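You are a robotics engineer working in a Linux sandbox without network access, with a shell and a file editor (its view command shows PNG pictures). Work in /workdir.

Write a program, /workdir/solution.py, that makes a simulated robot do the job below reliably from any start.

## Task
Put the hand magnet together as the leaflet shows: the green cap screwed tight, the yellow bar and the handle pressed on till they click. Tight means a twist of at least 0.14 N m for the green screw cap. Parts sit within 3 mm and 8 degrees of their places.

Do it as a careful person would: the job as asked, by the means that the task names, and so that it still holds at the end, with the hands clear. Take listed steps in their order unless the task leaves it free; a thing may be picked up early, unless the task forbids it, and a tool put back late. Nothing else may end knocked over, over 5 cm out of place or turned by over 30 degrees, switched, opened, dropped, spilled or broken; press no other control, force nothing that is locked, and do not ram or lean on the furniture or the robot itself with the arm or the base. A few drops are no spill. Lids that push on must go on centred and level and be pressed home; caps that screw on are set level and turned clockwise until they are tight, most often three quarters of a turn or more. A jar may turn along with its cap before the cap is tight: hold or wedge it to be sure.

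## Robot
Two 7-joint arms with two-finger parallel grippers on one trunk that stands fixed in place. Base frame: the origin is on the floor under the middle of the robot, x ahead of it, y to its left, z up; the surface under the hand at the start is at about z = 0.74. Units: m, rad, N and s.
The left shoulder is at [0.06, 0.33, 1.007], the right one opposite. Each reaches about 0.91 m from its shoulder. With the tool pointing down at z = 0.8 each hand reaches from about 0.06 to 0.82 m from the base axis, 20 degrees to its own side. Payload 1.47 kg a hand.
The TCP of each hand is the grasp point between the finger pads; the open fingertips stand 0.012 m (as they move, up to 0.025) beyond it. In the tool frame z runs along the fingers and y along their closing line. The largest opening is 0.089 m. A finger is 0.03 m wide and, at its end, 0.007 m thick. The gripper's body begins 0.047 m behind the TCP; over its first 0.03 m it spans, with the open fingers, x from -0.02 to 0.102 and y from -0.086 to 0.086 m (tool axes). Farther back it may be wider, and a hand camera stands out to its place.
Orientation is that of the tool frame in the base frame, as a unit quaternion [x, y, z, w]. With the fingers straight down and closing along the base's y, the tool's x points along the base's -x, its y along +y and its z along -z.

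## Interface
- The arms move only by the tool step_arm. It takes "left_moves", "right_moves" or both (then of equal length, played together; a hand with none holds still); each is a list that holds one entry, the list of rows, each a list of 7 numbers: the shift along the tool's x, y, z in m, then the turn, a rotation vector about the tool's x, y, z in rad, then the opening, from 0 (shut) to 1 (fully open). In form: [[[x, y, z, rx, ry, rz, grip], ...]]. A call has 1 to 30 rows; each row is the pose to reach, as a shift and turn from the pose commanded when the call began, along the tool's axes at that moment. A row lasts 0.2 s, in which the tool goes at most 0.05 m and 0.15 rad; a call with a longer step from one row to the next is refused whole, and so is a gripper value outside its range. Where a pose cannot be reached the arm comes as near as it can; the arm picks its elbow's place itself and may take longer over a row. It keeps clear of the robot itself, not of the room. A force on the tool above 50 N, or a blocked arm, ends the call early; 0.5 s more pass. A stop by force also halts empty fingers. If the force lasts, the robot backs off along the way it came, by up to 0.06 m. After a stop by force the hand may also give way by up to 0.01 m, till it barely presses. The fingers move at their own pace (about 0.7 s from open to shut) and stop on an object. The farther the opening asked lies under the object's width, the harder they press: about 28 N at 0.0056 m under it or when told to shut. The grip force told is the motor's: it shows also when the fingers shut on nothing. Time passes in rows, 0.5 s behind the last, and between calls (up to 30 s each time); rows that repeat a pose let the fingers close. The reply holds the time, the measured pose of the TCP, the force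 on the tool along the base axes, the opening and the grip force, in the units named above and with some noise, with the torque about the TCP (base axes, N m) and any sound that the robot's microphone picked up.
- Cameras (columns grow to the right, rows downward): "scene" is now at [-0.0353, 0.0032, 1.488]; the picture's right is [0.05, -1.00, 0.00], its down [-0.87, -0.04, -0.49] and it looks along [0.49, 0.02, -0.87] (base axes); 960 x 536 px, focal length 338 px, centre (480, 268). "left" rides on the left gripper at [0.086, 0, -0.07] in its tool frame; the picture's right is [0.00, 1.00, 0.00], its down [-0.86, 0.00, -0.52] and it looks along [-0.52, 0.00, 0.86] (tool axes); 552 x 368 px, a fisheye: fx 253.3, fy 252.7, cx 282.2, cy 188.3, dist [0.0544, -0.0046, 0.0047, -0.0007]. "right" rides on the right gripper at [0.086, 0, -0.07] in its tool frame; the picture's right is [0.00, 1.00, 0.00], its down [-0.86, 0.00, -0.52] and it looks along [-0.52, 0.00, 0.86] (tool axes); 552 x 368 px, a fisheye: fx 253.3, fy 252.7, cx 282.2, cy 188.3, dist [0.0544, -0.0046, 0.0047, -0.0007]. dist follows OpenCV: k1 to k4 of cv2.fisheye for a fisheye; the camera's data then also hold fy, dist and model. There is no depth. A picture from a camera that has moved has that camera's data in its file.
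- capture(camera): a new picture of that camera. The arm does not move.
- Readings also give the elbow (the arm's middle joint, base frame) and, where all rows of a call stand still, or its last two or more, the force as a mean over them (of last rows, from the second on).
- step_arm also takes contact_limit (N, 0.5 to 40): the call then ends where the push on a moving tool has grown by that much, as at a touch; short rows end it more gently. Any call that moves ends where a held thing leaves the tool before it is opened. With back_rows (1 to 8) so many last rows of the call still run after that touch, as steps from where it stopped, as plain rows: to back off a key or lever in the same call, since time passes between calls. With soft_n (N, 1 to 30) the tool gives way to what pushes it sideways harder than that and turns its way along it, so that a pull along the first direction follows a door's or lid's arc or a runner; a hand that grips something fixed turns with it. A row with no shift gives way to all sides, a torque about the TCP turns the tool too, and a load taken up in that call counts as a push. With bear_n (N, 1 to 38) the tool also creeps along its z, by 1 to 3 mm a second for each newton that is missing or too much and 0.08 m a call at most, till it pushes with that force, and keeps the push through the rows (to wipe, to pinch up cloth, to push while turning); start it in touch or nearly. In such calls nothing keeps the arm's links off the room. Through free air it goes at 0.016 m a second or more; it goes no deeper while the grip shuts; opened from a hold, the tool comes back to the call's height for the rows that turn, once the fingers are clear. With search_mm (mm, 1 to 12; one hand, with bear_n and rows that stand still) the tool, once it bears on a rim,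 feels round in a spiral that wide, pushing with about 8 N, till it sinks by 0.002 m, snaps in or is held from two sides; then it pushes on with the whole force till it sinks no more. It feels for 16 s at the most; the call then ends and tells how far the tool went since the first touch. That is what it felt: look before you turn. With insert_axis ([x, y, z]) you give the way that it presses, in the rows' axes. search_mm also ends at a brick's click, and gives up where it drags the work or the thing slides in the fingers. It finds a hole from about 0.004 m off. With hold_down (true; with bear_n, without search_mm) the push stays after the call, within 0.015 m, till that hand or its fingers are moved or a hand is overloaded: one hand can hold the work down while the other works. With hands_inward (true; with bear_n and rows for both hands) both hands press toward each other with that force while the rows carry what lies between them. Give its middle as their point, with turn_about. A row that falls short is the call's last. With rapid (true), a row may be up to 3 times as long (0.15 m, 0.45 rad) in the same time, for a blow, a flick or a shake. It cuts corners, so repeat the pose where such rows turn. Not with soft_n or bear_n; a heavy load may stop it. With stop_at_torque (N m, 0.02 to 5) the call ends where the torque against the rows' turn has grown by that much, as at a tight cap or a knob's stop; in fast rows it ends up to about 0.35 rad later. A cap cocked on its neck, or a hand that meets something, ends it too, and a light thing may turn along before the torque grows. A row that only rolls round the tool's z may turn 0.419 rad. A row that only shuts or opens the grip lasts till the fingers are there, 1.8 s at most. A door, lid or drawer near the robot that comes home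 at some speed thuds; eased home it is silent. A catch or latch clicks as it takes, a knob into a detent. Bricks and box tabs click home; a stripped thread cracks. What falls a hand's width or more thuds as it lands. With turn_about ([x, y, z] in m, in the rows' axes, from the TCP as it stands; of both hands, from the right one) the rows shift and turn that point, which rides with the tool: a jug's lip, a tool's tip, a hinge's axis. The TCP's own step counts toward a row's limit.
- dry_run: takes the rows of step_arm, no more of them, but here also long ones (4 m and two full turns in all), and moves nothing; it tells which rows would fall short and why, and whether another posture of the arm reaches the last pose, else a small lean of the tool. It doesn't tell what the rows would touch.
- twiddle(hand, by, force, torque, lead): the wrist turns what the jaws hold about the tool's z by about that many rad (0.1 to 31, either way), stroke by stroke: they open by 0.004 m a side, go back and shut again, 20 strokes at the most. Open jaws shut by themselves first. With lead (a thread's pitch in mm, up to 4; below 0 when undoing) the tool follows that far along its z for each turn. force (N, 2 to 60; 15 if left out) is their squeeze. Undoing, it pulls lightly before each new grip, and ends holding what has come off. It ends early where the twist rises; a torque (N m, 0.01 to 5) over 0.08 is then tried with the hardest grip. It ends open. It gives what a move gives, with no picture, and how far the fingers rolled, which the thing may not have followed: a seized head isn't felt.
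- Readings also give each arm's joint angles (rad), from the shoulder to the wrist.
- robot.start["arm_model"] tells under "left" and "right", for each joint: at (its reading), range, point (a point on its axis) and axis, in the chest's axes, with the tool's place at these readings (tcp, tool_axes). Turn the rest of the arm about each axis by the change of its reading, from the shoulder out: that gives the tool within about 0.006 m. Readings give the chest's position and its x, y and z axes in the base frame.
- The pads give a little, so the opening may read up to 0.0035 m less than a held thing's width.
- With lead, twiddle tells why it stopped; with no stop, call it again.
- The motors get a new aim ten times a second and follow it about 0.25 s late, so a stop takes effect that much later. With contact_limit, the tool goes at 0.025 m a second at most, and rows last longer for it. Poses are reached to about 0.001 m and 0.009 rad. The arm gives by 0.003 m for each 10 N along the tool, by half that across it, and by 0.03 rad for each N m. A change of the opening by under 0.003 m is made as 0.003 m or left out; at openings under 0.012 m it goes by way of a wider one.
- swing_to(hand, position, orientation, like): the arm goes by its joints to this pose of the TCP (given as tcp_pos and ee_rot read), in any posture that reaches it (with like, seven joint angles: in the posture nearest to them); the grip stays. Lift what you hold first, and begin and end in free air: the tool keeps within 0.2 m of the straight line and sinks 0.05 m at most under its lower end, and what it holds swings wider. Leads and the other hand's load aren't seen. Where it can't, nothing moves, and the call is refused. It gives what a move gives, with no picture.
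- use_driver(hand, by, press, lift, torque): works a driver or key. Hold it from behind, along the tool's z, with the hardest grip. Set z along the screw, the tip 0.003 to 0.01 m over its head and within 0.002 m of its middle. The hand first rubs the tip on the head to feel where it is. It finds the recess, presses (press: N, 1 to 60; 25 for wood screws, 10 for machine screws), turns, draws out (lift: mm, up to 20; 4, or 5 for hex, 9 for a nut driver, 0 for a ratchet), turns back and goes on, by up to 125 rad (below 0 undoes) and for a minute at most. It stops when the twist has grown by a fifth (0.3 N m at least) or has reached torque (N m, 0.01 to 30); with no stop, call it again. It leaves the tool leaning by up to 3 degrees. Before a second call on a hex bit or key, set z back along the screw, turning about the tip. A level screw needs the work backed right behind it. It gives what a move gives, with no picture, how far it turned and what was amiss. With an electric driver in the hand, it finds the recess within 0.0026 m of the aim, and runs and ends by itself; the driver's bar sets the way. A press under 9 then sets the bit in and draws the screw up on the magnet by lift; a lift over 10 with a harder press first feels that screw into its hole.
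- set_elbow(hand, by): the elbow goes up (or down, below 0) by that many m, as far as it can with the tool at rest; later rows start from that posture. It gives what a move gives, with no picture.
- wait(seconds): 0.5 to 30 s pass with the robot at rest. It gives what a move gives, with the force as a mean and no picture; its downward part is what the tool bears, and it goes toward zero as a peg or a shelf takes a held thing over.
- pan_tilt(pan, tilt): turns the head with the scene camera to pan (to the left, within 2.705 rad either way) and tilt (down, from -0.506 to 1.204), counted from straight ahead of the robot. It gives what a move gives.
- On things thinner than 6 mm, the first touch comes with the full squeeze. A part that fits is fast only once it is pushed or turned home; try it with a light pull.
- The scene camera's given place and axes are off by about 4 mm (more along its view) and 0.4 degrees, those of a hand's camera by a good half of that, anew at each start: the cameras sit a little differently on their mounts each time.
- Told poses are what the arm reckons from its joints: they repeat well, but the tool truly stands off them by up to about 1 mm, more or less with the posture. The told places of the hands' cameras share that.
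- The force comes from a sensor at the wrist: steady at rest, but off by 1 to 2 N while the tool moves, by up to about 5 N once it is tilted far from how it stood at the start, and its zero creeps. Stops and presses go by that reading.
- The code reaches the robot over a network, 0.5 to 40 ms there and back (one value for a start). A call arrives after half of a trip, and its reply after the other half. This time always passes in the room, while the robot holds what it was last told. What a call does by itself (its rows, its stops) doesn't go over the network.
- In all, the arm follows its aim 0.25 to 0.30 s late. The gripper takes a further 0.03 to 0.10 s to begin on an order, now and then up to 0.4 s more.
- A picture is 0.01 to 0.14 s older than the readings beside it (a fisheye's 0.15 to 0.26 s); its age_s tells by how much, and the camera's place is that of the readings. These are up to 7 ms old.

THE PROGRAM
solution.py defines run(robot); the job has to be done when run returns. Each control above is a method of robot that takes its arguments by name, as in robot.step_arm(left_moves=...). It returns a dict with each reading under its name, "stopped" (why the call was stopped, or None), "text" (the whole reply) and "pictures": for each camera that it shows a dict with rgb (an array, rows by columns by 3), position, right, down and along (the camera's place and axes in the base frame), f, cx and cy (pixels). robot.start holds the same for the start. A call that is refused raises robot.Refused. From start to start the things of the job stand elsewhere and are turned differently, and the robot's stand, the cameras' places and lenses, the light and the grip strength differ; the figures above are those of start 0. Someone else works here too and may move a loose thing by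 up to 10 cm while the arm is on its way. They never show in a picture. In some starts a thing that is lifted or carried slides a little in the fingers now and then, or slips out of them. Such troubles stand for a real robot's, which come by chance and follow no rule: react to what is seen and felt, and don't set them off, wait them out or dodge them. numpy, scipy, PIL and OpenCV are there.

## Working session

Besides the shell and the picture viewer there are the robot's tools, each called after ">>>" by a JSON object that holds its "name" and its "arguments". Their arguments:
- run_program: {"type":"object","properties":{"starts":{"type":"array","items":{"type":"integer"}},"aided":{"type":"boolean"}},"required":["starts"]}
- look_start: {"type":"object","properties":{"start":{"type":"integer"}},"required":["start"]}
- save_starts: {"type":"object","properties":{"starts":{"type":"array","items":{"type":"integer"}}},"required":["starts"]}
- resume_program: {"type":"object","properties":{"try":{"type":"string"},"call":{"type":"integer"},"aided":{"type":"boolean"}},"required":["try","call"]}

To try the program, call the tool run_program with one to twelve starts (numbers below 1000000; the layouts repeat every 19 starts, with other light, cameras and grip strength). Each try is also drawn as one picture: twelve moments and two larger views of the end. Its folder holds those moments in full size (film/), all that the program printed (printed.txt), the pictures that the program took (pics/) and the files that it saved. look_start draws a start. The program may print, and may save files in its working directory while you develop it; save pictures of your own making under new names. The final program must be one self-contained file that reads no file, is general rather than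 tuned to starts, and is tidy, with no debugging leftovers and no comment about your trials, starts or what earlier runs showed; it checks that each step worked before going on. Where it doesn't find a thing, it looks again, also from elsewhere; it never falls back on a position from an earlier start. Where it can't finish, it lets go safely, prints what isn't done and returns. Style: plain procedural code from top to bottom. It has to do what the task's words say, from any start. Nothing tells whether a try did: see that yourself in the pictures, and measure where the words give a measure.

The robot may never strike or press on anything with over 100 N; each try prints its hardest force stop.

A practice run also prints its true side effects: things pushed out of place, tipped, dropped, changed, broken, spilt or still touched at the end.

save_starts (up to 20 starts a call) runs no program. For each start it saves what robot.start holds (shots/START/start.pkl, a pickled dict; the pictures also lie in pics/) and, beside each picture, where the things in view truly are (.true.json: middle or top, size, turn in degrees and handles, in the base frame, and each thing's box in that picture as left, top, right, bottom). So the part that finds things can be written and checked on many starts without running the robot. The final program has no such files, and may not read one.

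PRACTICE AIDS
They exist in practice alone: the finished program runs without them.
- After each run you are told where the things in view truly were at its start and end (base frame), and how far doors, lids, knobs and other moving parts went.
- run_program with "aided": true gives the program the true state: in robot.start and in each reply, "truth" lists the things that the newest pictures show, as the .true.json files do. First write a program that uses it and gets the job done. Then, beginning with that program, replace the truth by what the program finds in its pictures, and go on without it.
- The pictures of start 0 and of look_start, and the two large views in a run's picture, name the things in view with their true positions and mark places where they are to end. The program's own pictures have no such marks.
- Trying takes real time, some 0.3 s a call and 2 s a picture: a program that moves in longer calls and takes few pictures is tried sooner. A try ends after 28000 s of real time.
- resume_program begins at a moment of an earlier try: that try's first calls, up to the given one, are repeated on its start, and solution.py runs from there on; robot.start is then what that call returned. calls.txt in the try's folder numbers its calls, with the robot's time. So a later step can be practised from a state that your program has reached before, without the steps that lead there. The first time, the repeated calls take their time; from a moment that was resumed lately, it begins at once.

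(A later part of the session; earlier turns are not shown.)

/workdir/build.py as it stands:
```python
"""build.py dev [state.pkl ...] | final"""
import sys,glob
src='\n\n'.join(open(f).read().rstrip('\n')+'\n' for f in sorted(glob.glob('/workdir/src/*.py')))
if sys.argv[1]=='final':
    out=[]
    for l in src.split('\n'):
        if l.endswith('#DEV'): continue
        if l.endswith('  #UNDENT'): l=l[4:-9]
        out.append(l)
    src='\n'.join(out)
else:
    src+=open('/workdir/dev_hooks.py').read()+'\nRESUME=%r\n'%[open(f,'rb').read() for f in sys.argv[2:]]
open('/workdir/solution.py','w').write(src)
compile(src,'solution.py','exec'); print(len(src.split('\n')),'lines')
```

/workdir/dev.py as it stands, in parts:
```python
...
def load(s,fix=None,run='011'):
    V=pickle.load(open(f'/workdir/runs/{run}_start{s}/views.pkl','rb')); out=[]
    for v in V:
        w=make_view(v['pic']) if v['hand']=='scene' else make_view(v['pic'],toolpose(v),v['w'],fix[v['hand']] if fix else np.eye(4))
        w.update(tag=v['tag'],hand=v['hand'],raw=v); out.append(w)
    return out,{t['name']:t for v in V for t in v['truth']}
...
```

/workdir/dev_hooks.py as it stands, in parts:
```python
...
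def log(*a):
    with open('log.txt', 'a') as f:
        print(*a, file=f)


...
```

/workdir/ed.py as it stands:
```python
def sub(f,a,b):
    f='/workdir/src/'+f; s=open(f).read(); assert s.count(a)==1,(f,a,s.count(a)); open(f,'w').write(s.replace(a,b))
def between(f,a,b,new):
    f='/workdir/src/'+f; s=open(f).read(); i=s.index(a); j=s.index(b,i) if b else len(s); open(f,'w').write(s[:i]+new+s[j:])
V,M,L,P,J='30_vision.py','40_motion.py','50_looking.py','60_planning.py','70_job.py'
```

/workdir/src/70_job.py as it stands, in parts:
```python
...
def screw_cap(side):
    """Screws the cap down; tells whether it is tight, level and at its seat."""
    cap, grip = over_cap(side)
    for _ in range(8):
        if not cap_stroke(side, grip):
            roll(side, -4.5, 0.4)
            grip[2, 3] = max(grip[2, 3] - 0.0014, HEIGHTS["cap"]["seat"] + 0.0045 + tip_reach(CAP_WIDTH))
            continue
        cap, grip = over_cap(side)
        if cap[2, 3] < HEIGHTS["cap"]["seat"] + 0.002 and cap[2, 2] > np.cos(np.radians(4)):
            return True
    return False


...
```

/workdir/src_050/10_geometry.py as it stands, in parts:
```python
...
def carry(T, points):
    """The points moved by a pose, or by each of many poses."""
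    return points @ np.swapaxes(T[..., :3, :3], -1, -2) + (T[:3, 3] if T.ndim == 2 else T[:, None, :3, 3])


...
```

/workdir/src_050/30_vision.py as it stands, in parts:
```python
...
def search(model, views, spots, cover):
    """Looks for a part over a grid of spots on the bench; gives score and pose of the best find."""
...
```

>>> {"name": "run_program", "arguments": {"starts": [123,124,125,126,127,128,129,130,131,132,133,134]}}

```text
start 123: the program ran to its end; ended at 529 s after 301 calls; force stops 0; side effects: none; picture: runs/051_start123/film.png
truly, at the start (base frame, m): brass pull rod middle [0.531, 0.441, 0.751], turned 178.0 degrees; ring magnet middle [0.476, 0.019, 0.755], turned -19.0 degrees; buffer ring middle [0.599, 0.137, 0.753], turned -90.0 degrees; return spring middle [0.386, -0.031, 0.756], turned -40.0 degrees; green screw cap middle [0.621, -0.103, 0.757], turned -114.0 degrees; yellow release bar middle [0.473, -0.057, 0.757], turned 93.0 degrees; bow handle middle [0.441, -0.161, 0.764], turned -34.0 degrees; magnet can middle [0.59, 0.08, 0.782], turned -90.0 degrees; magnet work board middle [0.56, 0.08, 0.754], turned -90.0 degrees
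truly, at the end (base frame, m): brass pull rod middle [0.592, 0.082, 0.807], turned 161.0 degrees; ring magnet middle [0.592, 0.083, 0.764], turned -17.0 degrees; buffer ring middle [0.592, 0.082, 0.774], turned 164.0 degrees; return spring middle [0.593, 0.083, 0.795], turned -18.0 degrees; green screw cap middle [0.592, 0.082, 0.811], turned -123.0 degrees; yellow release bar middle [0.592, 0.082, 0.86], turned 90.0 degrees; bow handle middle [0.592, 0.082, 0.862], turned 88.0 degrees

start 124: the program ran to its end; ended at 608 s after 343 calls; force stops 0; side effects: none; picture: runs/051_start124/film.png
truly, at the start (base frame, m): brass pull rod middle [0.457, 0.284, 0.801], turned -73.0 degrees; ring magnet middle [0.571, 0.328, 0.755], turned -26.0 degrees; buffer ring middle [0.442, 0.147, 0.753], turned 12.0 degrees; return spring middle [0.543, 0.031, 0.765], turned 134.0 degrees; green screw cap middle [0.551, -0.068, 0.757], turned -39.0 degrees; yellow release bar middle [0.526, 0.176, 0.757], turned -148.0 degrees; bow handle middle [0.427, 0.048, 0.764], turned 29.0 degrees; magnet can middle [0.59, 0.08, 0.782], turned -90.0 degrees; magnet work board middle [0.56, 0.08, 0.754], turned -90.0 degrees
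truly, at the end (base frame, m): green screw cap middle [0.592, 0.08, 0.811], turned 22.0 degrees; yellow release bar middle [0.593, 0.08, 0.86], turned 90.0 degrees; bow handle middle [0.592, 0.08, 0.862], turned 89.0 degrees

start 125: the program ran to its end; ended at 548 s after 320 calls; force stops 0; side effects: none; picture: runs/051_start125/film.png
truly, at the start (base frame, m): brass pull rod middle [0.438, 0.291, 0.751], turned 173.0 degrees; ring magnet middle [0.446, 0.13, 0.755], turned 104.0 degrees; buffer ring middle [0.366, -0.191, 0.753], turned -147.0 degrees; return spring middle [0.314, 0.135, 0.765], turned 59.0 degrees; green screw cap middle [0.299, 0.012, 0.757], turned 75.0 degrees; yellow release bar middle [0.271, -0.216, 0.751], turned 61.0 degrees; bow handle middle [0.33, -0.34, 0.764], turned -138.0 degrees; magnet can middle [0.44, -0.07, 0.782], turned -90.0 degrees; magnet work board middle [0.41, -0.07, 0.754], turned -90.0 degrees; hand magnet leaflet middle [0.661, -0.14, 0.873], turned -91.0 degrees
truly, at the end (base frame, m): green screw cap middle [0.442, -0.069, 0.811], turned 85.0 degrees; yellow release bar middle [0.442, -0.069, 0.86], turned 90.0 degrees; bow handle middle [0.442, -0.069, 0.862], turned 90.0 degrees; bright steel tab middle [0.575, -0.531, 0.764], turned -90.0 degrees; black plastic sleeve middle [0.575, -0.567, 0.761], turned -90.0 degrees; rusty reject tab middle [0.575, -0.603, 0.764], turned -90.0 degrees; bright steel tab middle [0.575, -0.639, 0.764], turned -90.0 degrees

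start 126: the program ran to its end; ended at 644 s after 369 calls; force stops 0; side effects: none; picture: runs/051_start126/film.png
truly, at the start (base frame, m): brass pull rod middle [0.51, -0.001, 0.801], turned 103.0 degrees; ring magnet middle [0.377, 0.236, 0.751], turned -3.0 degrees; buffer ring middle [0.539, 0.349, 0.753], turned -80.0 degrees; return spring middle [0.413, 0.038, 0.765], turned 0.0 degrees; green screw cap middle [0.566, -0.096, 0.757], turned 97.0 degrees; yellow release bar middle [0.36, 0.073, 0.748], turned -3.0 degrees; bow handle middle [0.411, -0.151, 0.764], turned -102.0 degrees; magnet can middle [0.54, 0.08, 0.782], turned -90.0 degrees; magnet work board middle [0.51, 0.08, 0.754], turned -90.0 degrees; hand magnet leaflet middle [0.806, -0.002, 0.873], turned -75.0 degrees
truly, at the end (base frame, m): brass pull rod middle [0.542, 0.08, 0.807], turned 108.0 degrees; green screw cap middle [0.542, 0.081, 0.811], turned 83.0 degrees; yellow release bar middle [0.542, 0.08, 0.86], turned 90.0 degrees; bow handle middle [0.542, 0.081, 0.862], turned 90.0 degrees

start 127: the program ran to its end; ended at 627 s after 352 calls; force stops 0; side effects: none; picture: runs/051_start127/film.png
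truly, at the start (base frame, m): brass pull rod middle [0.441, 0.184, 0.801], turned -70.0 degrees; ring magnet middle [0.461, 0.281, 0.755], turned 88.0 degrees; buffer ring middle [0.469, -0.079, 0.753], turned 177.0 degrees; return spring middle [0.41, 0.261, 0.765], turned 169.0 degrees; green screw cap middle [0.571, -0.2, 0.757], turned 54.0 degrees; yellow release bar middle [0.419, -0.116, 0.757], turned -117.0 degrees; bow handle middle [0.578, -0.053, 0.773], turned 148.0 degrees; magnet can middle [0.54, 0.03, 0.782], turned -90.0 degrees; magnet work board middle [0.51, 0.03, 0.754], turned -90.0 degrees
truly, at the end (base frame, m): brass pull rod middle [0.543, 0.031, 0.807], turned -74.0 degrees; green screw cap middle [0.542, 0.031, 0.811], turned 45.0 degrees; yellow release bar middle [0.543, 0.031, 0.86], turned 90.0 degrees; bow handle middle [0.542, 0.031, 0.862], turned 90.0 degrees

start 128: the program ran to its end; ended at 581 s after 340 calls; force stops 0; side effects: none; picture: runs/051_start128/film.png
truly, at the start (base frame, m): brass pull rod middle [0.534, 0.381, 0.792], turned 65.0 degrees; ring magnet middle [0.426, 0.098, 0.755], turned 84.0 degrees; buffer ring middle [0.569, 0.008, 0.753], turned -96.0 degrees; return spring middle [0.536, 0.129, 0.765], turned 115.0 degrees; green screw cap middle [0.496, -0.215, 0.754], turned -88.0 degrees; yellow release bar middle [0.406, 0.032, 0.757], turned 111.0 degrees; bow handle middle [0.422, -0.083, 0.769], turned 178.0 degrees; magnet can middle [0.54, 0.08, 0.782], turned -90.0 degrees; magnet work board middle [0.51, 0.08, 0.754], turned -90.0 degrees
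truly, at the end (base frame, m): green screw cap middle [0.542, 0.082, 0.811], turned 23.0 degrees; yellow release bar middle [0.542, 0.081, 0.86], turned 90.0 degrees; bow handle middle [0.542, 0.082, 0.862], turned 91.0 degrees

start 129: the program ran to its end; ended at 543 s after 297 calls; force stops 0; side effects: none; picture: runs/051_start129/film.png
truly, at the start (base frame, m): brass pull rod middle [0.587, 0.151, 0.801], turned 119.0 degrees; ring magnet middle [0.495, 0.28, 0.755], turned -175.0 degrees; buffer ring middle [0.436, -0.059, 0.751], turned -68.0 degrees; return spring middle [0.399, -0.012, 0.756], turned -176.0 degrees; green screw cap middle [0.589, -0.054, 0.757], turned -112.0 degrees; yellow release bar middle [0.489, -0.122, 0.757], turned -134.0 degrees; bow handle middle [0.531, -0.209, 0.764], turned 127.0 degrees; magnet can middle [0.59, 0.08, 0.782], turned -90.0 degrees; magnet work board middle [0.56, 0.08, 0.754], turned -90.0 degrees
truly, at the end (base frame, m): brass pull rod middle [0.593, 0.08, 0.807], turned 104.0 degrees; green screw cap middle [0.592, 0.08, 0.811], turned -133.0 degrees; yellow release bar middle [0.593, 0.08, 0.86], turned 89.0 degrees; bow handle middle [0.592, 0.08, 0.862], turned 90.0 degrees

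start 130: the program ran to its end; ended at 538 s after 316 calls; force stops 0; side effects: none; picture: runs/051_start130/film.png
truly, at the start (base frame, m): brass pull rod middle [0.411, 0.169, 0.792], turned 105.0 degrees; ring magnet middle [0.622, 0.254, 0.755], turned 1.0 degrees; buffer ring middle [0.474, 0.132, 0.753], turned 21.0 degrees; return spring middle [0.517, -0.247, 0.765], turned 139.0 degrees; green screw cap middle [0.62, -0.168, 0.757], turned 33.0 degrees; yellow release bar middle [0.454, -0.173, 0.757], turned 121.0 degrees; bow handle middle [0.458, -0.057, 0.769], turned 178.0 degrees; magnet can middle [0.59, 0.03, 0.782], turned -90.0 degrees; magnet work board middle [0.56, 0.03, 0.754], turned -90.0 degrees
truly, at the end (base frame, m): brass pull rod middle [0.593, 0.032, 0.807], turned 101.0 degrees; ring magnet middle [0.593, 0.032, 0.764], turned 29.0 degrees; buffer ring middle [0.592, 0.032, 0.774], turned -11.0 degrees; return spring middle [0.593, 0.032, 0.795], turned 159.0 degrees; green screw cap middle [0.592, 0.031, 0.811], turned 20.0 degrees; yellow release bar middle [0.593, 0.032, 0.86], turned 90.0 degrees; bow handle middle [0.592, 0.032, 0.862], turned 90.0 degrees

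start 131: the program ran to its end; ended at 510 s after 291 calls; force stops 0; side effects: none; picture: runs/051_start131/film.png
truly, at the start (base frame, m): brass pull rod middle [0.253, 0.161, 0.792], turned 40.0 degrees; ring magnet middle [0.321, 0.131, 0.755], turned 128.0 degrees; buffer ring middle [0.31, 0.038, 0.753], turned -124.0 degrees; return spring middle [0.416, -0.058, 0.765], turned 27.0 degrees; green screw cap middle [0.298, -0.175, 0.757], turned 138.0 degrees; yellow release bar middle [0.467, 0.203, 0.761], turned -166.0 degrees; bow handle middle [0.44, -0.164, 0.764], turned 172.0 degrees; magnet can middle [0.44, 0.08, 0.782], turned -90.0 degrees; bright steel tab middle [0.575, -0.381, 0.764], turned -90.0 degrees; magnet work board middle [0.41, 0.08, 0.754], turned -90.0 degrees; black plastic sleeve middle [0.575, -0.417, 0.761], turned -90.0 degrees; black plastic sleeve middle [0.625, -0.399, 0.761], turned -90.0 degrees; rusty reject tab middle [0.575, -0.453, 0.764], turned -90.0 degrees; bright steel tab middle [0.625, -0.435, 0.764], turned -90.0 degrees; hand magnet leaflet middle [0.727, 0.027, 0.873], turned -105.0 degrees; bright steel tab middle [0.575, -0.489, 0.764], turned -90.0 degrees
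truly, at the end (base frame, m): brass pull rod middle [0.442, 0.079, 0.807], turned 6.0 degrees; green screw cap middle [0.442, 0.079, 0.811], turned 175.0 degrees; yellow release bar middle [0.442, 0.079, 0.86], turned -90.0 degrees; bow handle middle [0.442, 0.08, 0.862], turned 90.0 degrees; bright steel tab middle [0.575, -0.489, 0.764], turned -90.0 degrees; rusty reject tab middle [0.575, -0.453, 0.764], turned -90.0 degrees

start 132: the program ran to its end; ended at 834 s after 484 calls; force stops 0; side effects: none; picture: runs/051_start132/film.png
truly, at the start (base frame, m): brass pull rod middle [0.335, 0.286, 0.801], turned 19.0 degrees; ring magnet middle [0.327, 0.143, 0.755], turned 86.0 degrees; buffer ring middle [0.257, 0.174, 0.744], turned 109.0 degrees; return spring middle [0.452, 0.003, 0.765], turned 20.0 degrees; green screw cap middle [0.278, 0.027, 0.754], turned -85.0 degrees; yellow release bar middle [0.446, -0.145, 0.757], turned 45.0 degrees; bow handle middle [0.452, -0.065, 0.769], turned 172.0 degrees; magnet can middle [0.44, 0.08, 0.782], turned -90.0 degrees; magnet work board middle [0.41, 0.08, 0.754], turned -90.0 degrees; hand magnet leaflet middle [0.736, 0.094, 0.873], turned -98.0 degrees; bright steel tab middle [0.575, -0.381, 0.764], turned -90.0 degrees
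truly, at the end (base frame, m): brass pull rod middle [0.442, 0.079, 0.807], turned 24.0 degrees; green screw cap middle [0.442, 0.079, 0.811], turned -65.0 degrees; yellow release bar middle [0.442, 0.079, 0.86], turned -90.0 degrees; bow handle middle [0.442, 0.08, 0.862], turned 90.0 degrees; bright steel tab middle [0.575, -0.489, 0.764], turned -90.0 degrees

start 133: the program ran to its end; ended at 568 s after 322 calls; force stops 0; side effects: none; picture: runs/051_start133/film.png
truly, at the start (base frame, m): brass pull rod middle [0.381, -0.059, 0.801], turned 48.0 degrees; ring magnet middle [0.27, 0.191, 0.746], turned -127.0 degrees; buffer ring middle [0.343, 0.323, 0.753], turned -99.0 degrees; return spring middle [0.397, 0.21, 0.765], turned -88.0 degrees; green screw cap middle [0.467, -0.111, 0.757], turned 12.0 degrees; yellow release bar middle [0.313, -0.111, 0.757], turned -170.0 degrees; bow handle middle [0.382, -0.213, 0.764], turned -139.0 degrees; magnet can middle [0.44, 0.08, 0.782], turned -90.0 degrees; magnet work board middle [0.41, 0.08, 0.754], turned -90.0 degrees; hand magnet leaflet middle [0.712, 0.159, 0.873], turned -100.0 degrees
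truly, at the end (base frame, m): green screw cap middle [0.442, 0.081, 0.811], turned 14.0 degrees; yellow release bar middle [0.443, 0.081, 0.86], turned -90.0 degrees; bow handle middle [0.442, 0.081, 0.862], turned 90.0 degrees; bright steel tab middle [0.575, -0.489, 0.764], turned -90.0 degrees; rusty reject tab middle [0.575, -0.453, 0.764], turned -90.0 degrees

start 134: the program ran to its end; ended at 741 s after 426 calls; force stops 0; side effects: none; picture: runs/051_start134/film.png
truly, at the start (base frame, m): brass pull rod middle [0.253, 0.193, 0.745], turned -144.0 degrees; ring magnet middle [0.41, 0.321, 0.755], turned 16.0 degrees; buffer ring middle [0.506, 0.304, 0.753], turned -158.0 degrees; return spring middle [0.477, 0.186, 0.765], turned -144.0 degrees; green screw cap middle [0.336, 0.024, 0.756], turned 44.0 degrees; yellow release bar middle [0.361, -0.126, 0.757], turned -109.0 degrees; bow handle middle [0.501, -0.076, 0.769], turned -171.0 degrees; magnet can middle [0.49, 0.08, 0.782], turned -90.0 degrees; magnet work board middle [0.46, 0.08, 0.754], turned -90.0 degrees; hand magnet leaflet middle [0.768, -0.006, 0.873], turned -102.0 degrees; bright steel tab middle [0.625, -0.381, 0.764], turned -90.0 degrees
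truly, at the end (base frame, m): brass pull rod middle [0.492, 0.079, 0.807], turned -102.0 degrees; green screw cap middle [0.492, 0.08, 0.811], turned -13.0 degrees; yellow release bar middle [0.492, 0.079, 0.86], turned -90.0 degrees; bow handle middle [0.492, 0.08, 0.862], turned 90.0 degrees
```

```bash
cd /workdir && python digest.py 051; cat runs/051_start1*/printed.txt | head
```

```text
--- 123 layout 9
   s:cap.78 s:han.50 s:rod.70 s:bar.59 s:mag.82 s:buf.78 s:spr.52
   ROD@37 [l 52/45] hand0.57/0.65 t789 sit.40
   MAGNET@67 [l 0/0] t827 ring1.0/0.0/-1.90
   BUFFER@92 [l 0/0] t827 ring1.0/0.0/-0.70
   SPRING@117 [l 0/0] t831 sit.53
   CAP@143 [r 0/0] goal.38 t807 sit.63 cap814.5/0.4 TQ cap810.6/0.5
   BAR@207 [r 0/90] t850 sit.55 h16 h-0 SNAP24
   HANDLE@256 [r 8/100] goal.32 t829 t806 sit.67 h2 SNAP31 END856s
--- 124 layout 10
   s:cap.81 s:han.72 s:rod.80 s:bar.63 s:mag.88 s:buf.84 s:spr.75
   ROD@37 [l 0/0] t789 sit.55
   MAGNET@64 [l 0/0] t826 ring1.0/0.0/-1.81
   BUFFER@89 [l 0/0] t826 ring1.0/0.0/-0.80
   SPRING@114 [l 0/0] hand0.44/0.44 t832 sit.60
   CAP@140 [l 0/0] t807 sit.71 cap815.2/0.8 TQ cap811.3/1.4
   BAR@201 [l 0/90] t855 hand0.67/0.76 t856 hand0.66/0.76 t851 sit.55 h-30 h0 SNAP17
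   HANDLE@262 [r 2/100] STOP(in row 4 (right hand): the held thing left the tool; the commanded pos) LOST s:han.69 [r 2/100] hand0.34/0.61 replan4 t829 t805 sit.70 h1 SNAP24 END946s
--- 125 layout 11
   s:cap.77 s:han.68 s:rod.65 s:bar.76 s:mag.85 s:buf.90 s:spr.58
   ROD@37 [l 53/45] hand0.59/0.67 t788 sit.58
   MAGNET@67 [l 0/0] t826 ring1.0/0.0/-1.77
   BUFFER@92 [r 0/0] hand0.43/0.43 t826 ring1.0/0.0/-0.88
   SPRING@119 [r 0/0] t832 sit.72
   CAP@145 [r 0/0] t808 sit.68 cap814.6/0.2 TQ cap811.4/0.2
   BAR@206 [r 24/45] hand0.66/0.76 replan5 goal.29 t854 goal.30 t850 sit.65 h15 h1 SNAP31
   HANDLE@264 [l 7/90] t828 t807 sit.71 h58 h0 SNAP17 END903s
--- 126 layout 12
   s:cap.73 s:han.63 s:rod.79 s:bar.64 s:mag.77 s:buf.74 s:spr.55
   ROD@37 [l 0/0] t788 sit.44
   MAGNET@65 [r 4/15] t827 ring1.0/0.0/-1.82
   BUFFER@93 [l 0/0] t826 ring1.0/0.0/-0.80
   SPRING@120 [l 0/0] hand0.42/0.42 t832 sit.57
   CAP@146 [r 0/0] t808 sit.66 cap815.3/1.0 TQ cap811.6/1.2
   BAR@210 [l 0/90 aside] s:bar.61 [l 0/90] t856 hand0.64/0.76 t855 hand0.62/0.75 t849 sit.54 h-31 h0 SNAP17
   HANDLE@313 [l 8/100] hand0.23/0.56 replan4 t829 t806 sit.62 h-28 h0 SNAP24 END990s
--- 127 layout 13
   s:cap.81 s:han.65 s:rod.76 s:bar.63 s:mag.84 s:buf.92 s:spr.62
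   ROD@36 [l 0/0] t788 sit.59
   MAGNET@63 [l 0/0] t826 ring1.0/0.0/-1.71
   BUFFER@88 [r 0/0] t826 ring1.0/0.0/-0.90
   SPRING@116 [l 0/0] hand0.44/0.44 t856 hand0.44/0.44 t831 sit.68
   CAP@151 [r 0/0] t811 sit.67 cap815./1.8 TQ cap811.2/1.1
   BAR@215 [l 0/90] t852 sit.56 h-31 h0 SNAP17
   HANDLE@265 [r 9/90 aside] s:han.72 [r 3/100] t829 t806 sit.72 h-13 h-0 SNAP17 END965s
--- 128 layout 14
   s:cap.73 s:han.62 s:rod.81 s:bar.57 s:mag.87 s:buf.83 s:spr.70
   ROD@37 [l 0/0] STOP(in row 4 (left hand): the held thing left the tool; the commanded pose) LOST s:rod.79 [l 0/0] t788 sit.45
   MAGNET@90 [l 0/0] t827 ring1.0/0.0/-1.77
   BUFFER@115 [l 0/0] t826 ring1.0/0.0/-0.75
   SPRING@140 [l 0/0] hand0.37/0.60 replan3 t831 sit.63
   CAP@169 [r 11/0] t806 sit.63 cap814.4/0.2 TQ cap810.6/0.5
   BAR@233 [l 0/90] t851 sit.55 h-32 h-0 SNAP17
   HANDLE@283 [r 3/100] goal.18 t829 t806 sit.65 h-14 h-1 SNAP24 END920s
--- 129 layout 15
   s:cap.79 s:han.66 s:rod.78 s:bar.60 s:mag.84 s:buf.75 s:spr.58
   ROD@37 [l 0/0] t788 sit.52
   MAGNET@65 [l 0/0] t827 ring1.0/0.0/-1.80
   BUFFER@90 [l 19/15] t827 ring1.0/0.0/-0.84
   SPRING@116 [l 0/0] t832 sit.60
   CAP@142 [l 0/0] t807 sit.73 cap814.8/1.3 TQ cap810.9/1.3
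   BAR@203 [r 15/75] t850 sit.60 h15 h0 SNAP24
   HANDLE@254 [r 2/100] t829 t806 sit.68 h0 SNAP24 END893s
--- 130 layout 16
   s:cap.80 s:han.65 s:rod.80 s:bar.65 s:mag.90 s:buf.83 s:spr.59
   ROD@35 [l 0/0] t788 sit.51
   MAGNET@62 [l 0/0] t827 ring1.0/0.0/-1.77
   BUFFER@87 [l 0/0] t826 ring1.0/0.0/-0.70
   SPRING@112 [r 0/0] t831 sit.58
   CAP@140 [r 0/0] t807 sit.64 cap814.3/0.4 TQ cap810.6/0.4
   BAR@201 [r 0/90] t855 t856 t850 sit.67 h15 h-0 SNAP24
   HANDLE@263 [r 3/100] t828 t806 sit.65 h16 h-1 SNAP17 END850s
--- 131 layout 17
   s:cap.77 s:han.70 s:rod.77 s:bar.79 s:mag.83 s:buf.81 s:spr.60
   ROD@36 [r 0/0] t788 sit.61
   MAGNET@62 [l 0/0] t827 ring1.0/0.0/-2.05
   BUFFER@90 [l 0/0] t826 ring1.0/0.0/-0.94
   SPRING@115 [l 0/0] t831 sit.66
   CAP@141 [l 0/0] t811 sit.71 cap816.3/0.5 TQ cap812.9/0.9
   BAR@202 [l 0/0] t852 sit.71 h-0 SNAP17
   HANDLE@235 [r 7/90] t829 t806 sit.65 h-60 h-0 SNAP17 END846s
--- 132 layout 18
   s:cap.74 s:han.69 s:rod.80 s:bar.41 s:mag.85 s:buf.80 s:spr.57
   ROD@39 s:bar.00 s:bar.45 s:bar.21 s:bar.00 s:bar.53 s:bar.55 [l 15/15] t788 sit.60
   MAGNET@162 [l 0/0] t827 ring1.0/0.0/-1.74
   BUFFER@187 [r 0/0] t827 ring0.9/0.0/-0.74
   SPRING@215 [l 15/15] t832 sit.72
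   CAP@244 [l 11/15] t812 sit.75 cap814.9/1.4 TQ cap811.3/1.2
   BAR@305 [l 0/90 aside] s:bar.55 [l 3/75] there.41 hand0.51/0.74 replan1 t852 sit.60 h-89 h-0 SNAP17
   HANDLE@397 [r 3/100] STOP(in row 4 (right hand): the held thing left the tool; the commanded pos) LOST s:han.64 [r 3/100] hand0.16/0.54 replan3 t828 t806 sit.68 h-58 h0 SNAP24 END1134s
--- 133 layout 0
   s:cap.81 s:han.72 s:rod.82 s:bar.65 s:mag.79 s:buf.82 s:spr.60
   ROD@37 [l 0/0] t788 sit.47
   MAGNET@65 [r 0/0] t827 ring1.0/0.0/-1.64
   BUFFER@93 [l 0/0] t826 ring1.0/0.0/-0.78
   SPRING@120 [l 0/0] t831 sit.59
   CAP@146 [r 0/0] t808 sit.66 cap814.8/1.3 TQ cap811.1/0.8
   BAR@209 [l 0/90] t853 sit.56 h-89 h0 SNAP24
   HANDLE@262 [l 3/100] t828 t818 t806 sit.71 h42 h0 SNAP17 END915s
--- 134 layout 1
   s:cap.75 s:han.71 s:rod.74 s:bar.60 s:mag.85 s:buf.82 s:spr.64
   ROD@37 [r 14/120 aside] there.40 s:rod.59 [l 54/45] t788 sit.48
   MAGNET@97 [l 0/0] STOP(in row 5 (left hand): the held thing left the tool; the commanded pose) LOST s:mag.85 [l 0/0] t826 ring1.0/0.0/-1.78
   BUFFER@148 [l 0/0] t827 ring1.0/0.0/-0.82
   SPRING@173 [l 0/0] hand0.42/0.42 t831 sit.56
   CAP@199 [l 8/15] s:cap.75 [l 1/15] hand0.20/0.65 replan4 t811 sit.69 cap815.3/1.4 TQ cap811.3/1.4
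   BAR@292 [l 0/90] there.06 s:bar.58 [l 0/90] t850 sit.58 h-90 h-0 SNAP17
   HANDLE@368 [r 3/100] t829 t806 sit.71 h-28 h0 SNAP31 END1078s
```

View /workdir/runs/051_start132/film.png

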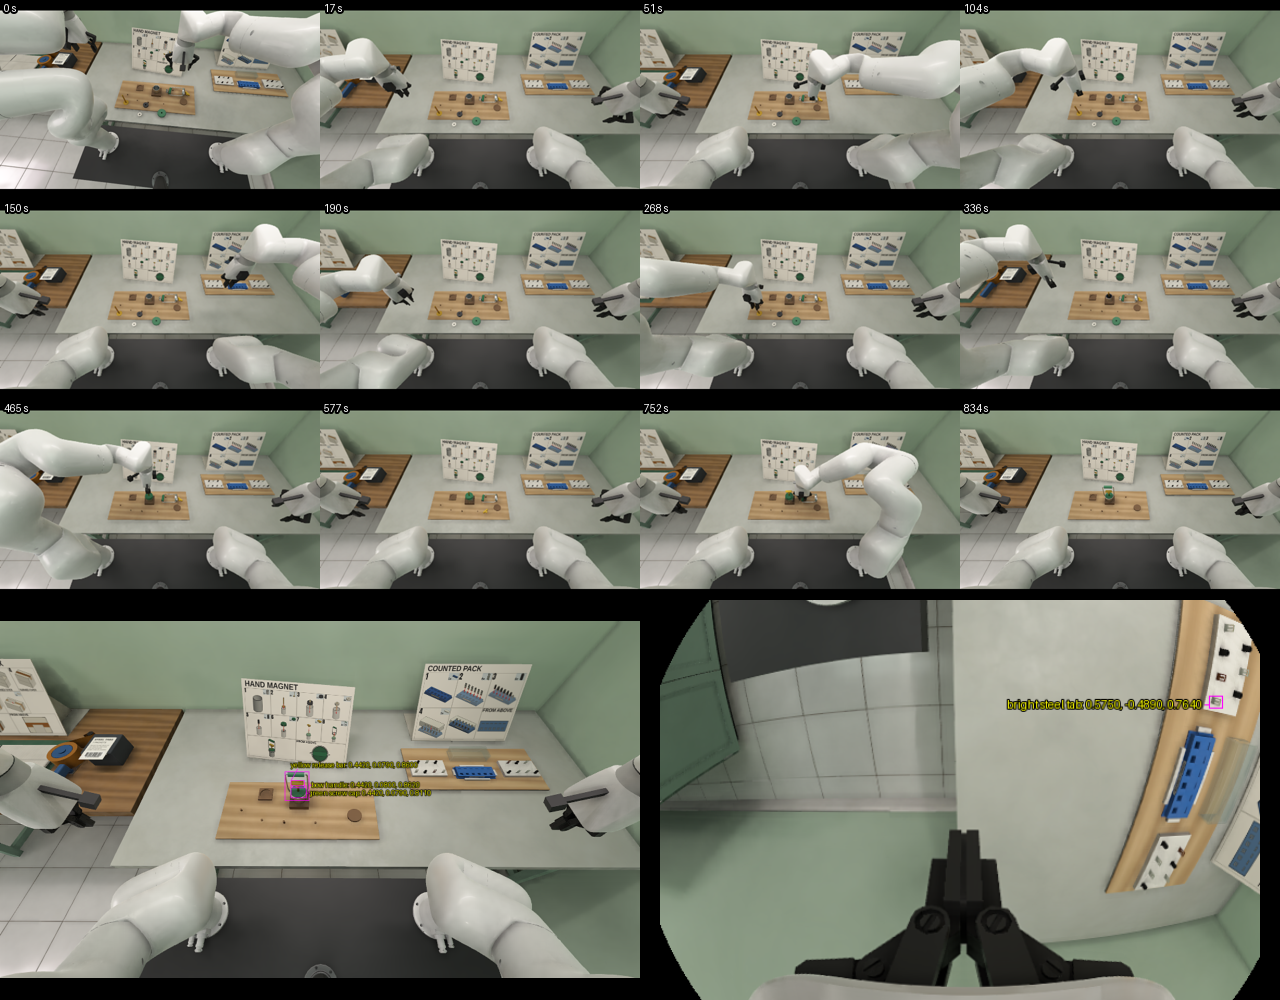

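```bash
cd /workdir && cat > t73.py <<'E'
import glob,re
import numpy as np
R=[]
for d in sorted(glob.glob('runs/0[2-5]*_start*')):
    try: L=open(d+'/log.txt').read().split('\n')
    except: continue
    o=[tuple(map(float,re.search(r'([\d.]+) *\] tilt ([\d.]+)',l).groups())) for l in L if l.startswith('over')]
    tq=[l for l in L if 'stop_at_torque' in l]
    if len(o)>=2:
        R.append((o[0][0],o[-1][0],o[0][1],o[-1][1],len(o),len(tq)))
        if len(o)>2 or o[-1][0]>812.2 or o[-1][1]>2.5: print(d,o,len(tq))
R=np.array(R); print(len(R)); 
for k,n in enumerate(['before','after','tilt0','tilt1','looks','rolls']): print(n,np.percentile(R[:,k],[0,5,50,95,100]).round(2),R[:,k].std().round(2))
print('sunk',np.percentile(R[:,0]-R[:,1],[0,5,50,95,100]).round(2))
E
python t73.py; sed -n '/===== cap/,/===== bar/p' runs/051_start131/log.txt | cut -c1-200 | tail -42
```

```text
runs/027_start58 [(815.9, 1.0), (812.4, 1.7)] 9
runs/030_start75 [(815.7, 0.7), (812.4, 1.2)] 9
runs/051_start131 [(816.3, 0.5), (812.9, 0.9)] 9
83
before [813.9  814.3  815.   815.69 816.3 ] 0.45
after [810.1  810.41 811.2  811.89 812.9 ] 0.48
tilt0 [ 0.1   0.2   0.8   3.06 12.6 ] 2.13
tilt1 [0.   0.2  0.9  1.49 2.1 ] 0.43
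looks [2. 2. 2. 2. 2.] 0.0
rolls [ 9.  9.  9.  9. 14.] 0.77
sunk [2.5  3.02 3.8  4.2  5.2 ]
    #162 283s step_arm left  [438.   80.1 909.6] F [0.0, -0.1, 0.2] T [0.02, -0.01, 0.01] w 0.066 0.1   
    #163 286s swing_to left  [439.5  80.3 921. ] F [-0.2, 0.0, 0.1] T [0.0, -0.02, 0.01] w 0.066 0.0   [ 0.6  0.  -0.   2.2 -0.   1.   2.3]
  view 27 left drift [-0.68  0.86  0.8 ] [-0.13 -0.09  0.02] board 0.71 n 419
sitting 0.71 cap [438.8  81.8 816.9] tilt 9.8 yaw -150.3 
    #166 288s step_arm left  [439.4  80.3 920.9] F [-0.1, 0.0, 0.0] T [0.0, -0.01, 0.01] w 0.066 0.1   
    #167 289s swing_to left  [439.9  80.3 907.8] F [-0.4, -0.1, 0.3] T [0.01, -0.06, 0.02] w 0.066 0.2   [ 0.6  0.  -0.   2.2 -0.   0.9  2.3]
    #168 290s step_arm left  [439.7  80.1 862.8] F [-0.2, 0.0, 0.1] T [0.0, -0.03, 0.01] w 0.066 0.1   
  view 28 left drift [-0.61  0.99  0.47] [-0.1   0.01  0.02] board 0.70 n 331
over 0.77 cap [439.1  80.9 816.3] tilt 0.5 yaw -150.2 
    #171 293s step_arm left {'contact_limit': 4} [439.7  79.8 835.4] F [-0.3, 0.0, 0.0] T [0.01, -0.05, 0.02] w 0.066 0.1   
    #172 295s step_arm left  [439.9  79.7 835.8] F [-0.4, 0.1, 0.2] T [-0.01, -0.04, 0.02] w 0.0528 27.7   
    #173 297s step_arm left {'bear_n': 30} [441.3  78.4 831.2] F [-11.0, 6.0, 31.2] T [0.14, 0.37, -0.01] w 0.0528 27.8   
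    #174 301s step_arm left {'bear_n': 30, 'stop_at_torque': 0.26} [440.1  79.5 830.7] F [-12.3, 7.1, 29.0] T [0.15, 0.28, 0.06] w 0.0528 27.8   
    #175 304s step_arm left {'bear_n': 30, 'stop_at_torque': 0.19} [441.   80.5 830.3] F [-10.5, 9.7, 29.5] T [0.12, 0.36, 0.04] w 0.0528 28.1   
    #176 308s step_arm left {'bear_n': 30, 'stop_at_torque': 0.21} [442.5  79.7 829.6] F [-7.0, 7.5, 28.7] T [0.13, 0.31, 0.03] w 0.0528 28.4   
    #177 310s step_arm left {'bear_n': 1} [440.8  80.1 829.8] F [3.1, -0.1, 0.4] T [-0.05, -0.16, 0.04] w 0.0528 27.5   
    #178 311s step_arm left  [439.8  79.8 829.6] F [-0.1, -0.1, -0.2] T [0.02, -0.01, 0.01] w 0.0672 0.2   
    #179 314s step_arm left  [440.2  79.4 829.6] F [0.1, -0.4, 0.0] T [0.03, 0.0, 0.01] w 0.0672 0.1   
    #180 315s step_arm left {'contact_limit': 4} [438.9  80.  832.8] F [-0.3, -0.1, 0.1] T [0.01, -0.03, 0.01] w 0.0672 0.1   
    #181 316s step_arm left  [439.5  80.2 833.5] F [2.1, 0.1, 0.2] T [-0.04, -0.2, 0.01] w 0.0528 27.4   
    #182 319s step_arm left {'bear_n': 30} [441.1  78.5 829.9] F [-7.6, 7.1, 30.8] T [0.12, 0.33, -0.02] w 0.0528 27.3   
    #183 322s step_arm left {'bear_n': 30, 'stop_at_torque': 0.26} [440.7  79.1 829. ] F [-9.0, 7.3, 31.0] T [0.21, 0.2, 0.05] w 0.0528 27.6   
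    #184 326s step_arm left {'bear_n': 30, 'stop_at_torque': 0.18999999999999997} [441.3  79.6 828.6] F [-7.0, 8.3, 30.9] T [0.15, 0.29, 0.04] w 0.0528 27.9   
    #185 329s step_arm left {'bear_n': 30, 'stop_at_torque': 0.19999999999999998} [441.9  79.  828.1] F [-6.8, 7.0, 31.2] T [0.14, 0.31, 0.04] w 0.0528 27.4   
    #186 331s step_arm left {'bear_n': 1} [440.9  80.  828.3] F [3.1, 0.2, 2.7] T [0.05, -0.15, 0.03] w 0.0528 27.9   
    #187 333s step_arm left  [440.9  80.  828.3] F [-0.3, 0.0, 0.1] T [0.0, -0.05, 0.02] w 0.0668 0.0   
    #188 336s step_arm left  [438.6  80.2 826.6] F [0.1, 0.2, -0.1] T [-0.02, 0.01, 0.01] w 0.0668 0.0   
    #189 337s step_arm left {'contact_limit': 4} [440.1  79.5 832. ] F [-0.3, 0.2, 0.3] T [-0.02, -0.05, 0.01] w 0.0668 0.1   
    #190 339s step_arm left  [440.3  79.5 832.1] F [-0.4, 0.0, 0.3] T [0.01, -0.06, 0.01] w 0.0524 27.3   
    #191 341s step_arm left {'bear_n': 30} [441.6  77.9 828.5] F [-9.6, 5.9, 30.2] T [0.12, 0.45, -0.01] w 0.0524 28.2   
    #192 344s step_arm left {'bear_n': 30, 'stop_at_torque': 0.24999999999999997} [440.7  78.6 827.9] F [-11.6, 6.9, 29.4] T [0.2, 0.16, 0.05] w 0.0524 28.1   
    #193 348s step_arm left {'bear_n': 30, 'stop_at_torque': 0.18999999999999997} [441.6  79.9 827.1] F [-9.3, 8.1, 29.5] T [0.0, 0.37, 0.04] w 0.0524 27.6   
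    #194 350s step_arm left {'bear_n': 30, 'stop_at_torque': 0.19999999999999998} [441.9  80.1 827.2] F [-2.1, 0.5, 2.6] T [-0.01, 0.05, -0.01] w 0.0524 28.1  stopped in row 6 (left hand): the torque 
    #195 352s step_arm left {'bear_n': 1} [442.5  79.9 827.3] F [-3.0, 0.2, 1.1] T [-0.01, 0.04, -0.01] w 0.0524 27.5   
    #196 353s step_arm left  [443.1  80.2 828. ] F [-0.2, -0.2, 0.2] T [0.03, -0.02, 0.0] w 0.0668 0.1   
    #197 355s step_arm left  [442.7  79.6 908.7] F [-0.3, -0.1, 0.2] T [0.01, -0.04, 0.02] w 0.0668 0.1   
    #198 358s swing_to left  [441.7  80.  908.3] F [-0.1, 0.0, 0.2] T [0.0, 0.0, 0.02] w 0.0668 0.0   [ 0.1  0.   0.5  2.2 -0.   0.9  0.5]
    #199 360s swing_to left  [440.   79.8 908. ] F [-0.4, -0.3, 0.5] T [0.04, -0.05, 0.01] w 0.0668 0.0   [ 0.1  0.   0.5  2.2 -0.   0.9  2.3]
    #200 361s step_arm left  [439.8  79.2 863.3] F [-0.4, -0.2, 0.2] T [0.03, -0.06, 0.02] w 0.0668 0.1   
  view 29 left drift [-1.6   1.97  0.5 ] [-0.12 -0.03  0.02] board 0.71 n 334
over 0.75 cap [439.1  81.  812.9] tilt 0.9 yaw -150.2 
===== bar after call 202 real 674s
```

```bash
cd /workdir && export OMP_NUM_THREADS=1 && python - <<'E'
from ed import *
sub(J,'HEIGHTS["cap"]["seat"] + 0.002 and','HEIGHTS["cap"]["seat"] + 0.0025 and')
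E
cat > t74.py <<'E'
from dev import *
import re
for d in sorted(glob.glob('runs/01[689]_start*')+glob.glob('runs/027_start*')+glob.glob('runs/04[234]_start*')+glob.glob('runs/05*_start*')):
    try: S=pickle.load(open(d+'/state_rod.pkl','rb'))
    except: continue
    B=np.linalg.inv(S['where']['board']); pos={}; ev={}
    for l in open(d+'/log.txt'):
        w=l.split()
        if l.startswith('there') and float(w[1])<.3: ev[w[2]]='moved'
        if l.startswith('neighbour') and float(w[2])<.2: ev[w[1]]='nb'
        if l.startswith('LOST'): ev[w[1]]='lost'
        if l.startswith('search') and float(w[1])>.45:
            p=carry(B,np.array(re.search(r'\[([^\]]*)\]',l)[1].split(),float)/1e3)*1e3; tilt=re.search(r'tilt ([\d.]+)',l)[1]
            if w[2] in ev and w[2] in pos:
                print(d[5:],ev.pop(w[2]),w[2],pos[w[2]].round(),'->',p.round(),'d %.0f'%np.linalg.norm((p-pos[w[2]])[:2]),'tilt',tilt,w[1])
            pos[w[2]]=p
E
python t74.py | sort -k2,2 -s
```

```text
018_start32 lost magnet [-49. 250.   7.] -> [-51. 250.   5.] d 2 tilt 0.0 0.79
018_start34 lost rod [27. 71. 52.] -> [-42.  27.  13.] d 82 tilt 98.8 0.62
018_start36 lost handle [  29. -244.   16.] -> [  12. -142.   20.] d 103 tilt 102.8 0.67
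019_start30 lost magnet [ 36. 200.   6.] -> [ 36. 199.   7.] d 1 tilt 0.0 0.81
019_start40 lost magnet [ -9. 239.   7.] -> [ -9. 240.   6.] d 0 tilt 0.0 0.86
019_start46 lost rod [-107.    4.   52.] -> [-104.    7.   53.] d 4 tilt 0.0 0.80
027_start60 lost handle [  40. -249.   15.] -> [  42. -247.   16.] d 2 tilt 108.3 0.60
027_start66 lost rod [-28. 361.   4.] -> [-35. 376.   3.] d 17 tilt 98.7 0.55
027_start68 lost magnet [ 36. 200.   6.] -> [ 36. 198.   6.] d 1 tilt 0.0 0.88
042_start92 lost rod [-148.  139.   44.] -> [-126.  207.    9.] d 72 tilt 93.8 0.48
043_start96 lost rod [-23. 147.  12.] -> [-24. 150.  13.] d 3 tilt 98.7 0.53
043_start99 lost magnet [-124.   -1.    5.] -> [-126.   -2.    4.] d 3 tilt 23.4 0.84
043_start99 lost magnet [-163.   36.   -3.] -> [-158.   46.   -3.] d 11 tilt 0.0 0.84
043_start99 lost handle [-21. 110.  22.] -> [-29. 111.  21.] d 8 tilt 102.9 0.67
043_start99 lost handle [-29. 111.  21.] -> [ 95. -67.  15.] d 216 tilt 107.5 0.54
044_start104 lost magnet [-84. -61.   5.] -> [-85. -60.   6.] d 1 tilt 0.0 0.84
044_start105 lost rod [-102.  204.   53.] -> [-102.  204.   53.] d 1 tilt 0.0 0.71
044_start105 lost handle [-133.  -32.   16.] -> [ -59. -167.   24.] d 154 tilt 106.7 0.62
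044_start106 lost handle [ -80. -270.   15.] -> [ -87. -265.   16.] d 9 tilt 97.3 0.67
044_start106 lost handle [ -87. -265.   16.] -> [-112. -281.   15.] d 30 tilt 98.1 0.64
044_start97 lost buffer [-160.  -39.   -5.] -> [-184.  -24.   -5.] d 28 tilt 0.0 0.81
044_start99 lost handle [-63. 143.  21.] -> [-115.  246.   15.] d 115 tilt 108.0 0.64
050_start112 lost handle [  30. -244.   16.] -> [  30. -237.   16.] d 7 tilt 97.5 0.71
050_start119 lost magnet [  9. 268.   6.] -> [  9. 267.   6.] d 2 tilt 0.0 0.82
051_start124 lost handle [-133.  -32.   16.] -> [-130.  -35.   16.] d 4 tilt 97.6 0.69
051_start128 lost rod [ 24. 300.  43.] -> [ 26. 300.  44.] d 2 tilt 0.0 0.79
051_start132 lost handle [  42. -145.   20.] -> [  41. -143.   21.] d 2 tilt 102.7 0.64
051_start134 lost magnet [-50. 240.   7.] -> [-51. 242.   6.] d 1 tilt 0.0 0.85
016_start20 moved cap [-124.  -56.    6.] -> [-166. -108.   -0.] d 67 tilt 0.0 0.77
016_start21 moved bar [-99. 134.   9.] -> [-65. 225.   9.] d 97 tilt 90.0 0.58
016_start22 moved magnet [ 57. 246.   7.] -> [-17. 239.   5.] d 74 tilt 0.0 0.80
016_start25 moved bar [-55. -23.  10.] -> [-56. -23.   9.] d 1 tilt 90.0 0.57
016_start26 moved bar [-35. 185.   9.] -> [-35. 194.  10.] d 9 tilt 180.0 0.60
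016_start26 moved bar [-35. 184.   9.] -> [-21. 250.  10.] d 67 tilt 180.0 0.59
016_start26 moved bar [-16. 243.  11.] -> [-22. 250.  10.] d 9 tilt 180.0 0.57
016_start27 moved bar [18. 66.  8.] -> [18. 65.  9.] d 1 tilt 90.0 0.68
016_start27 moved bar [18. 65.  9.] -> [18. 66.  9.] d 0 tilt 90.0 0.62
016_start27 moved bar [18. 66.  9.] -> [18. 66.  8.] d 0 tilt 90.0 0.65
016_start28 moved buffer [39. 57.  5.] -> [39. 57.  5.] d 0 tilt 0.0 0.78
016_start28 moved buffer [39. 57.  5.] -> [-201.  387.    2.] d 408 tilt 39.7 0.54
016_start28 moved buffer [39. 57.  5.] -> [39. 57.  5.] d 0 tilt 0.0 0.77
016_start28 moved buffer [39. 57.  5.] -> [39. 57.  5.] d 0 tilt 0.0 0.77
016_start28 moved cap [  61. -183.    8.] -> [  64. -224.    9.] d 41 tilt 0.0 0.79
018_start31 moved bar [ 33. 201.  22.] -> [  57. -229.   12.] d 431 tilt 90.0 0.47
018_start31 moved bar [  57. -229.   12.] -> [ 33. 205.  20.] d 435 tilt 90.0 0.60
018_start31 moved bar [ 33. 205.  20.] -> [  56. -220.   15.] d 425 tilt 90.0 0.48
018_start31 moved bar [  56. -220.   15.] -> [  57. -227.   12.] d 8 tilt 90.0 0.46
018_start31 moved bar [  57. -227.   12.] -> [ 33. 181.  23.] d 409 tilt 61.1 0.51
019_start30 moved magnet [ 36. 199.   7.] -> [  8. 250.   8.] d 58 tilt 0.0 0.77
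019_start31 moved bar [   1. -115.    9.] -> [-17. -50.   9.] d 67 tilt 90.0 0.64
019_start39 moved buffer [-196.  361.    1.] -> [  28. -269.   16.] d 669 tilt 67.9 0.46
019_start39 moved buffer [  28. -269.   16.] -> [-194.  441.    1.] d 744 tilt 48.9 0.46
019_start41 moved buffer [-40.  69.   5.] -> [ 7. 52.  5.] d 50 tilt 0.0 0.82
019_start44 moved cap [  37. -225.    7.] -> [  37. -165.    8.] d 60 tilt 0.0 0.77
027_start64 moved bar [-65. 199.   9.] -> [-96. 141.   8.] d 66 tilt 90.0 0.69
042_start89 moved cap [  61. -230.    8.] -> [  36. -212.    8.] d 31 tilt 0.0 0.76
043_start100 moved buffer [-162.  150.   -4.] -> [-151.  245.   -5.] d 96 tilt 0.0 0.80
043_start83 moved bar [-145. -122.   -2.] -> [-154.  -38.   -2.] d 84 tilt 90.0 0.68
043_start97 moved handle [ -44. -130.   20.] -> [-54. 336.  24.] d 466 tilt 109.1 0.46
043_start99 moved magnet [-126.   -2.    4.] -> [-163.   36.   -3.] d 53 tilt 0.0 0.86
044_start101 moved cap [  37. -225.    8.] -> [  44. -173.    8.] d 52 tilt 0.0 0.79
044_start103 moved cap [ 32. -90.   8.] -> [ -44. -116.    8.] d 80 tilt 0.0 0.81
044_start97 moved cap [  53. -206.    7.] -> [  71. -163.    9.] d 47 tilt 0.0 0.80
050_start121 moved buffer [-51. -34.   4.] -> [-37.  61.   4.] d 96 tilt 0.0 0.87
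051_start134 moved bar [ -99. -206.    8.] -> [ -75. -152.    8.] d 59 tilt 90.0 0.58
016_start22 nb cap [-78. -24.   8.] -> [-78. -24.   8.] d 0 tilt 0.0 0.70
```

```bash
cd /workdir && python build.py final && (python -m pyflakes solution.py 2>&1 | head; true) && grep -n "DEV\|log(\|log_\|pickle\|open(\|traceback\|truth\|print(" solution.py; python - <<'E'
import ast,builtins,re,collections
src=open('solution.py').read(); t=ast.parse(src)
defs={n.name for n in t.body if isinstance(n,ast.FunctionDef)}|{x.id for n in t.body if isinstance(n,(ast.Assign,ast.AugAssign)) for tg in (n.targets if isinstance(n,ast.Assign) else [n.target]) for x in ast.walk(tg) if isinstance(x,ast.Name)}
loads=collections.Counter(x.id for x in ast.walk(t) if isinstance(x,ast.Name) and isinstance(x.ctx,ast.Load))
print('unused',[d for d in defs if not loads[d]])
import symtable
def walk(s):
    for y in s.get_symbols():
        if y.is_global() and y.is_referenced() and y.get_name() not in defs|set(dir(builtins))|{'np','cv2','itertools','Rotation'}: print('undefined',s.get_name(),y.get_name())
        if s.get_type()=='function' and y.is_local() and not y.is_referenced() and y.get_name() not in ('_','.0') and not any(y.get_name() in [z.get_name() for z in c.get_symbols()] for c in s.get_children()): print('unused local',s.get_name(),y.get_name())
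    for c in s.get_children(): walk(c)
walk(symtable.symtable(src,'s','exec'))
print(max(map(len,src.split('\n'))), sum(len(l)>120 for l in src.split('\n')))
E
tail -45 solution.py
```

```text
1472 lines
python3.13: No module named pyflakes
389:    red, light, blue = np.moveaxis(np.log((view["rgb"] + 4) / (np.float32(wood) + 4)), -1, 0)
391:    change = np.log((view["rgb"] + 4) / (around + 4))
486:    warmth = np.log(rgb[..., 0] / rgb[..., 2])
1467:        print(f"Not done: {', '.join(to_do)} ({trouble}).")
unused ['run']
undefined top solid
undefined top at
undefined top height
undefined top side
undefined top x0
undefined top z0
undefined top x1
undefined top z1
undefined top y
undefined top name
undefined top mm
unused local placed T
unused local genexpr key
unused local outline u
unused local outline v
unused local outline across
unused local skin step
unused local fingers y
unused local fingers z
unused local hand_body y
unused local hand_body z
unused local fit cover
unused local fit reach
unused local colour_layers model
unused local colour_layers cover
unused local bench left_out
unused local joint_path longest
unused local travel level
unused local backed_off T
unused local plan_for failed
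unused local plan_for setting
unused local free_places foot
unused local free_places joints
unused local cocked seat
unused local over_cap score
unused local turn_straight top
unused local turn_straight depth
unused local press_home name
120 0
        plan = plan_for(name, failed, True) or plan_for(name, failed, False)
        if plan is None:
            make_room(name)
            continue
        grip = where[name] @ plan["grasp"]
        if not take(name, plan):
            failed.append(grip)
        elif deliver(name, plan):
            fitted.append(name)
            return plan["side"]
    raise RuntimeError(f"the {name} could not be put on")


def start_up(robot):
    link.update(robot=robot, reply=robot.start, snaps=0)
    for state in (where, fitted, last_seen, doubts):
        state.clear()
    for side, sign in (("left", 1), ("right", -1)):
        hands[side] = dict(model=robot.start["arm_model"][side], sign=sign, aim=told_tool(side), load=[],
                           chest=frame(*robot.start["chest axes"], robot.start["chest position"]),
                           width=float(reading(side, "opening")), fix=np.eye(4), drift=np.eye(4))


def fit_part(name):
    side = put_on(name)
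    if name == "cap" and not screw_cap(side):
        raise RuntimeError("the cap did not get tight")
    if name in ("bar", "handle") and not click_on(name, side):
        raise RuntimeError(f"the {name} did not click")


def run(robot):
    start_up(robot)
    to_do = list(ORDER)
    try:
        search_views(survey_board())
        while to_do:
            fit_part(to_do[0])
            to_do.pop(0)
    except (RuntimeError, robot.Refused) as trouble:
        print(f"Not done: {', '.join(to_do)} ({trouble}).")
    for side in hands:
        if hands[side]["load"]:
            put_down(side)
        park(side)
```

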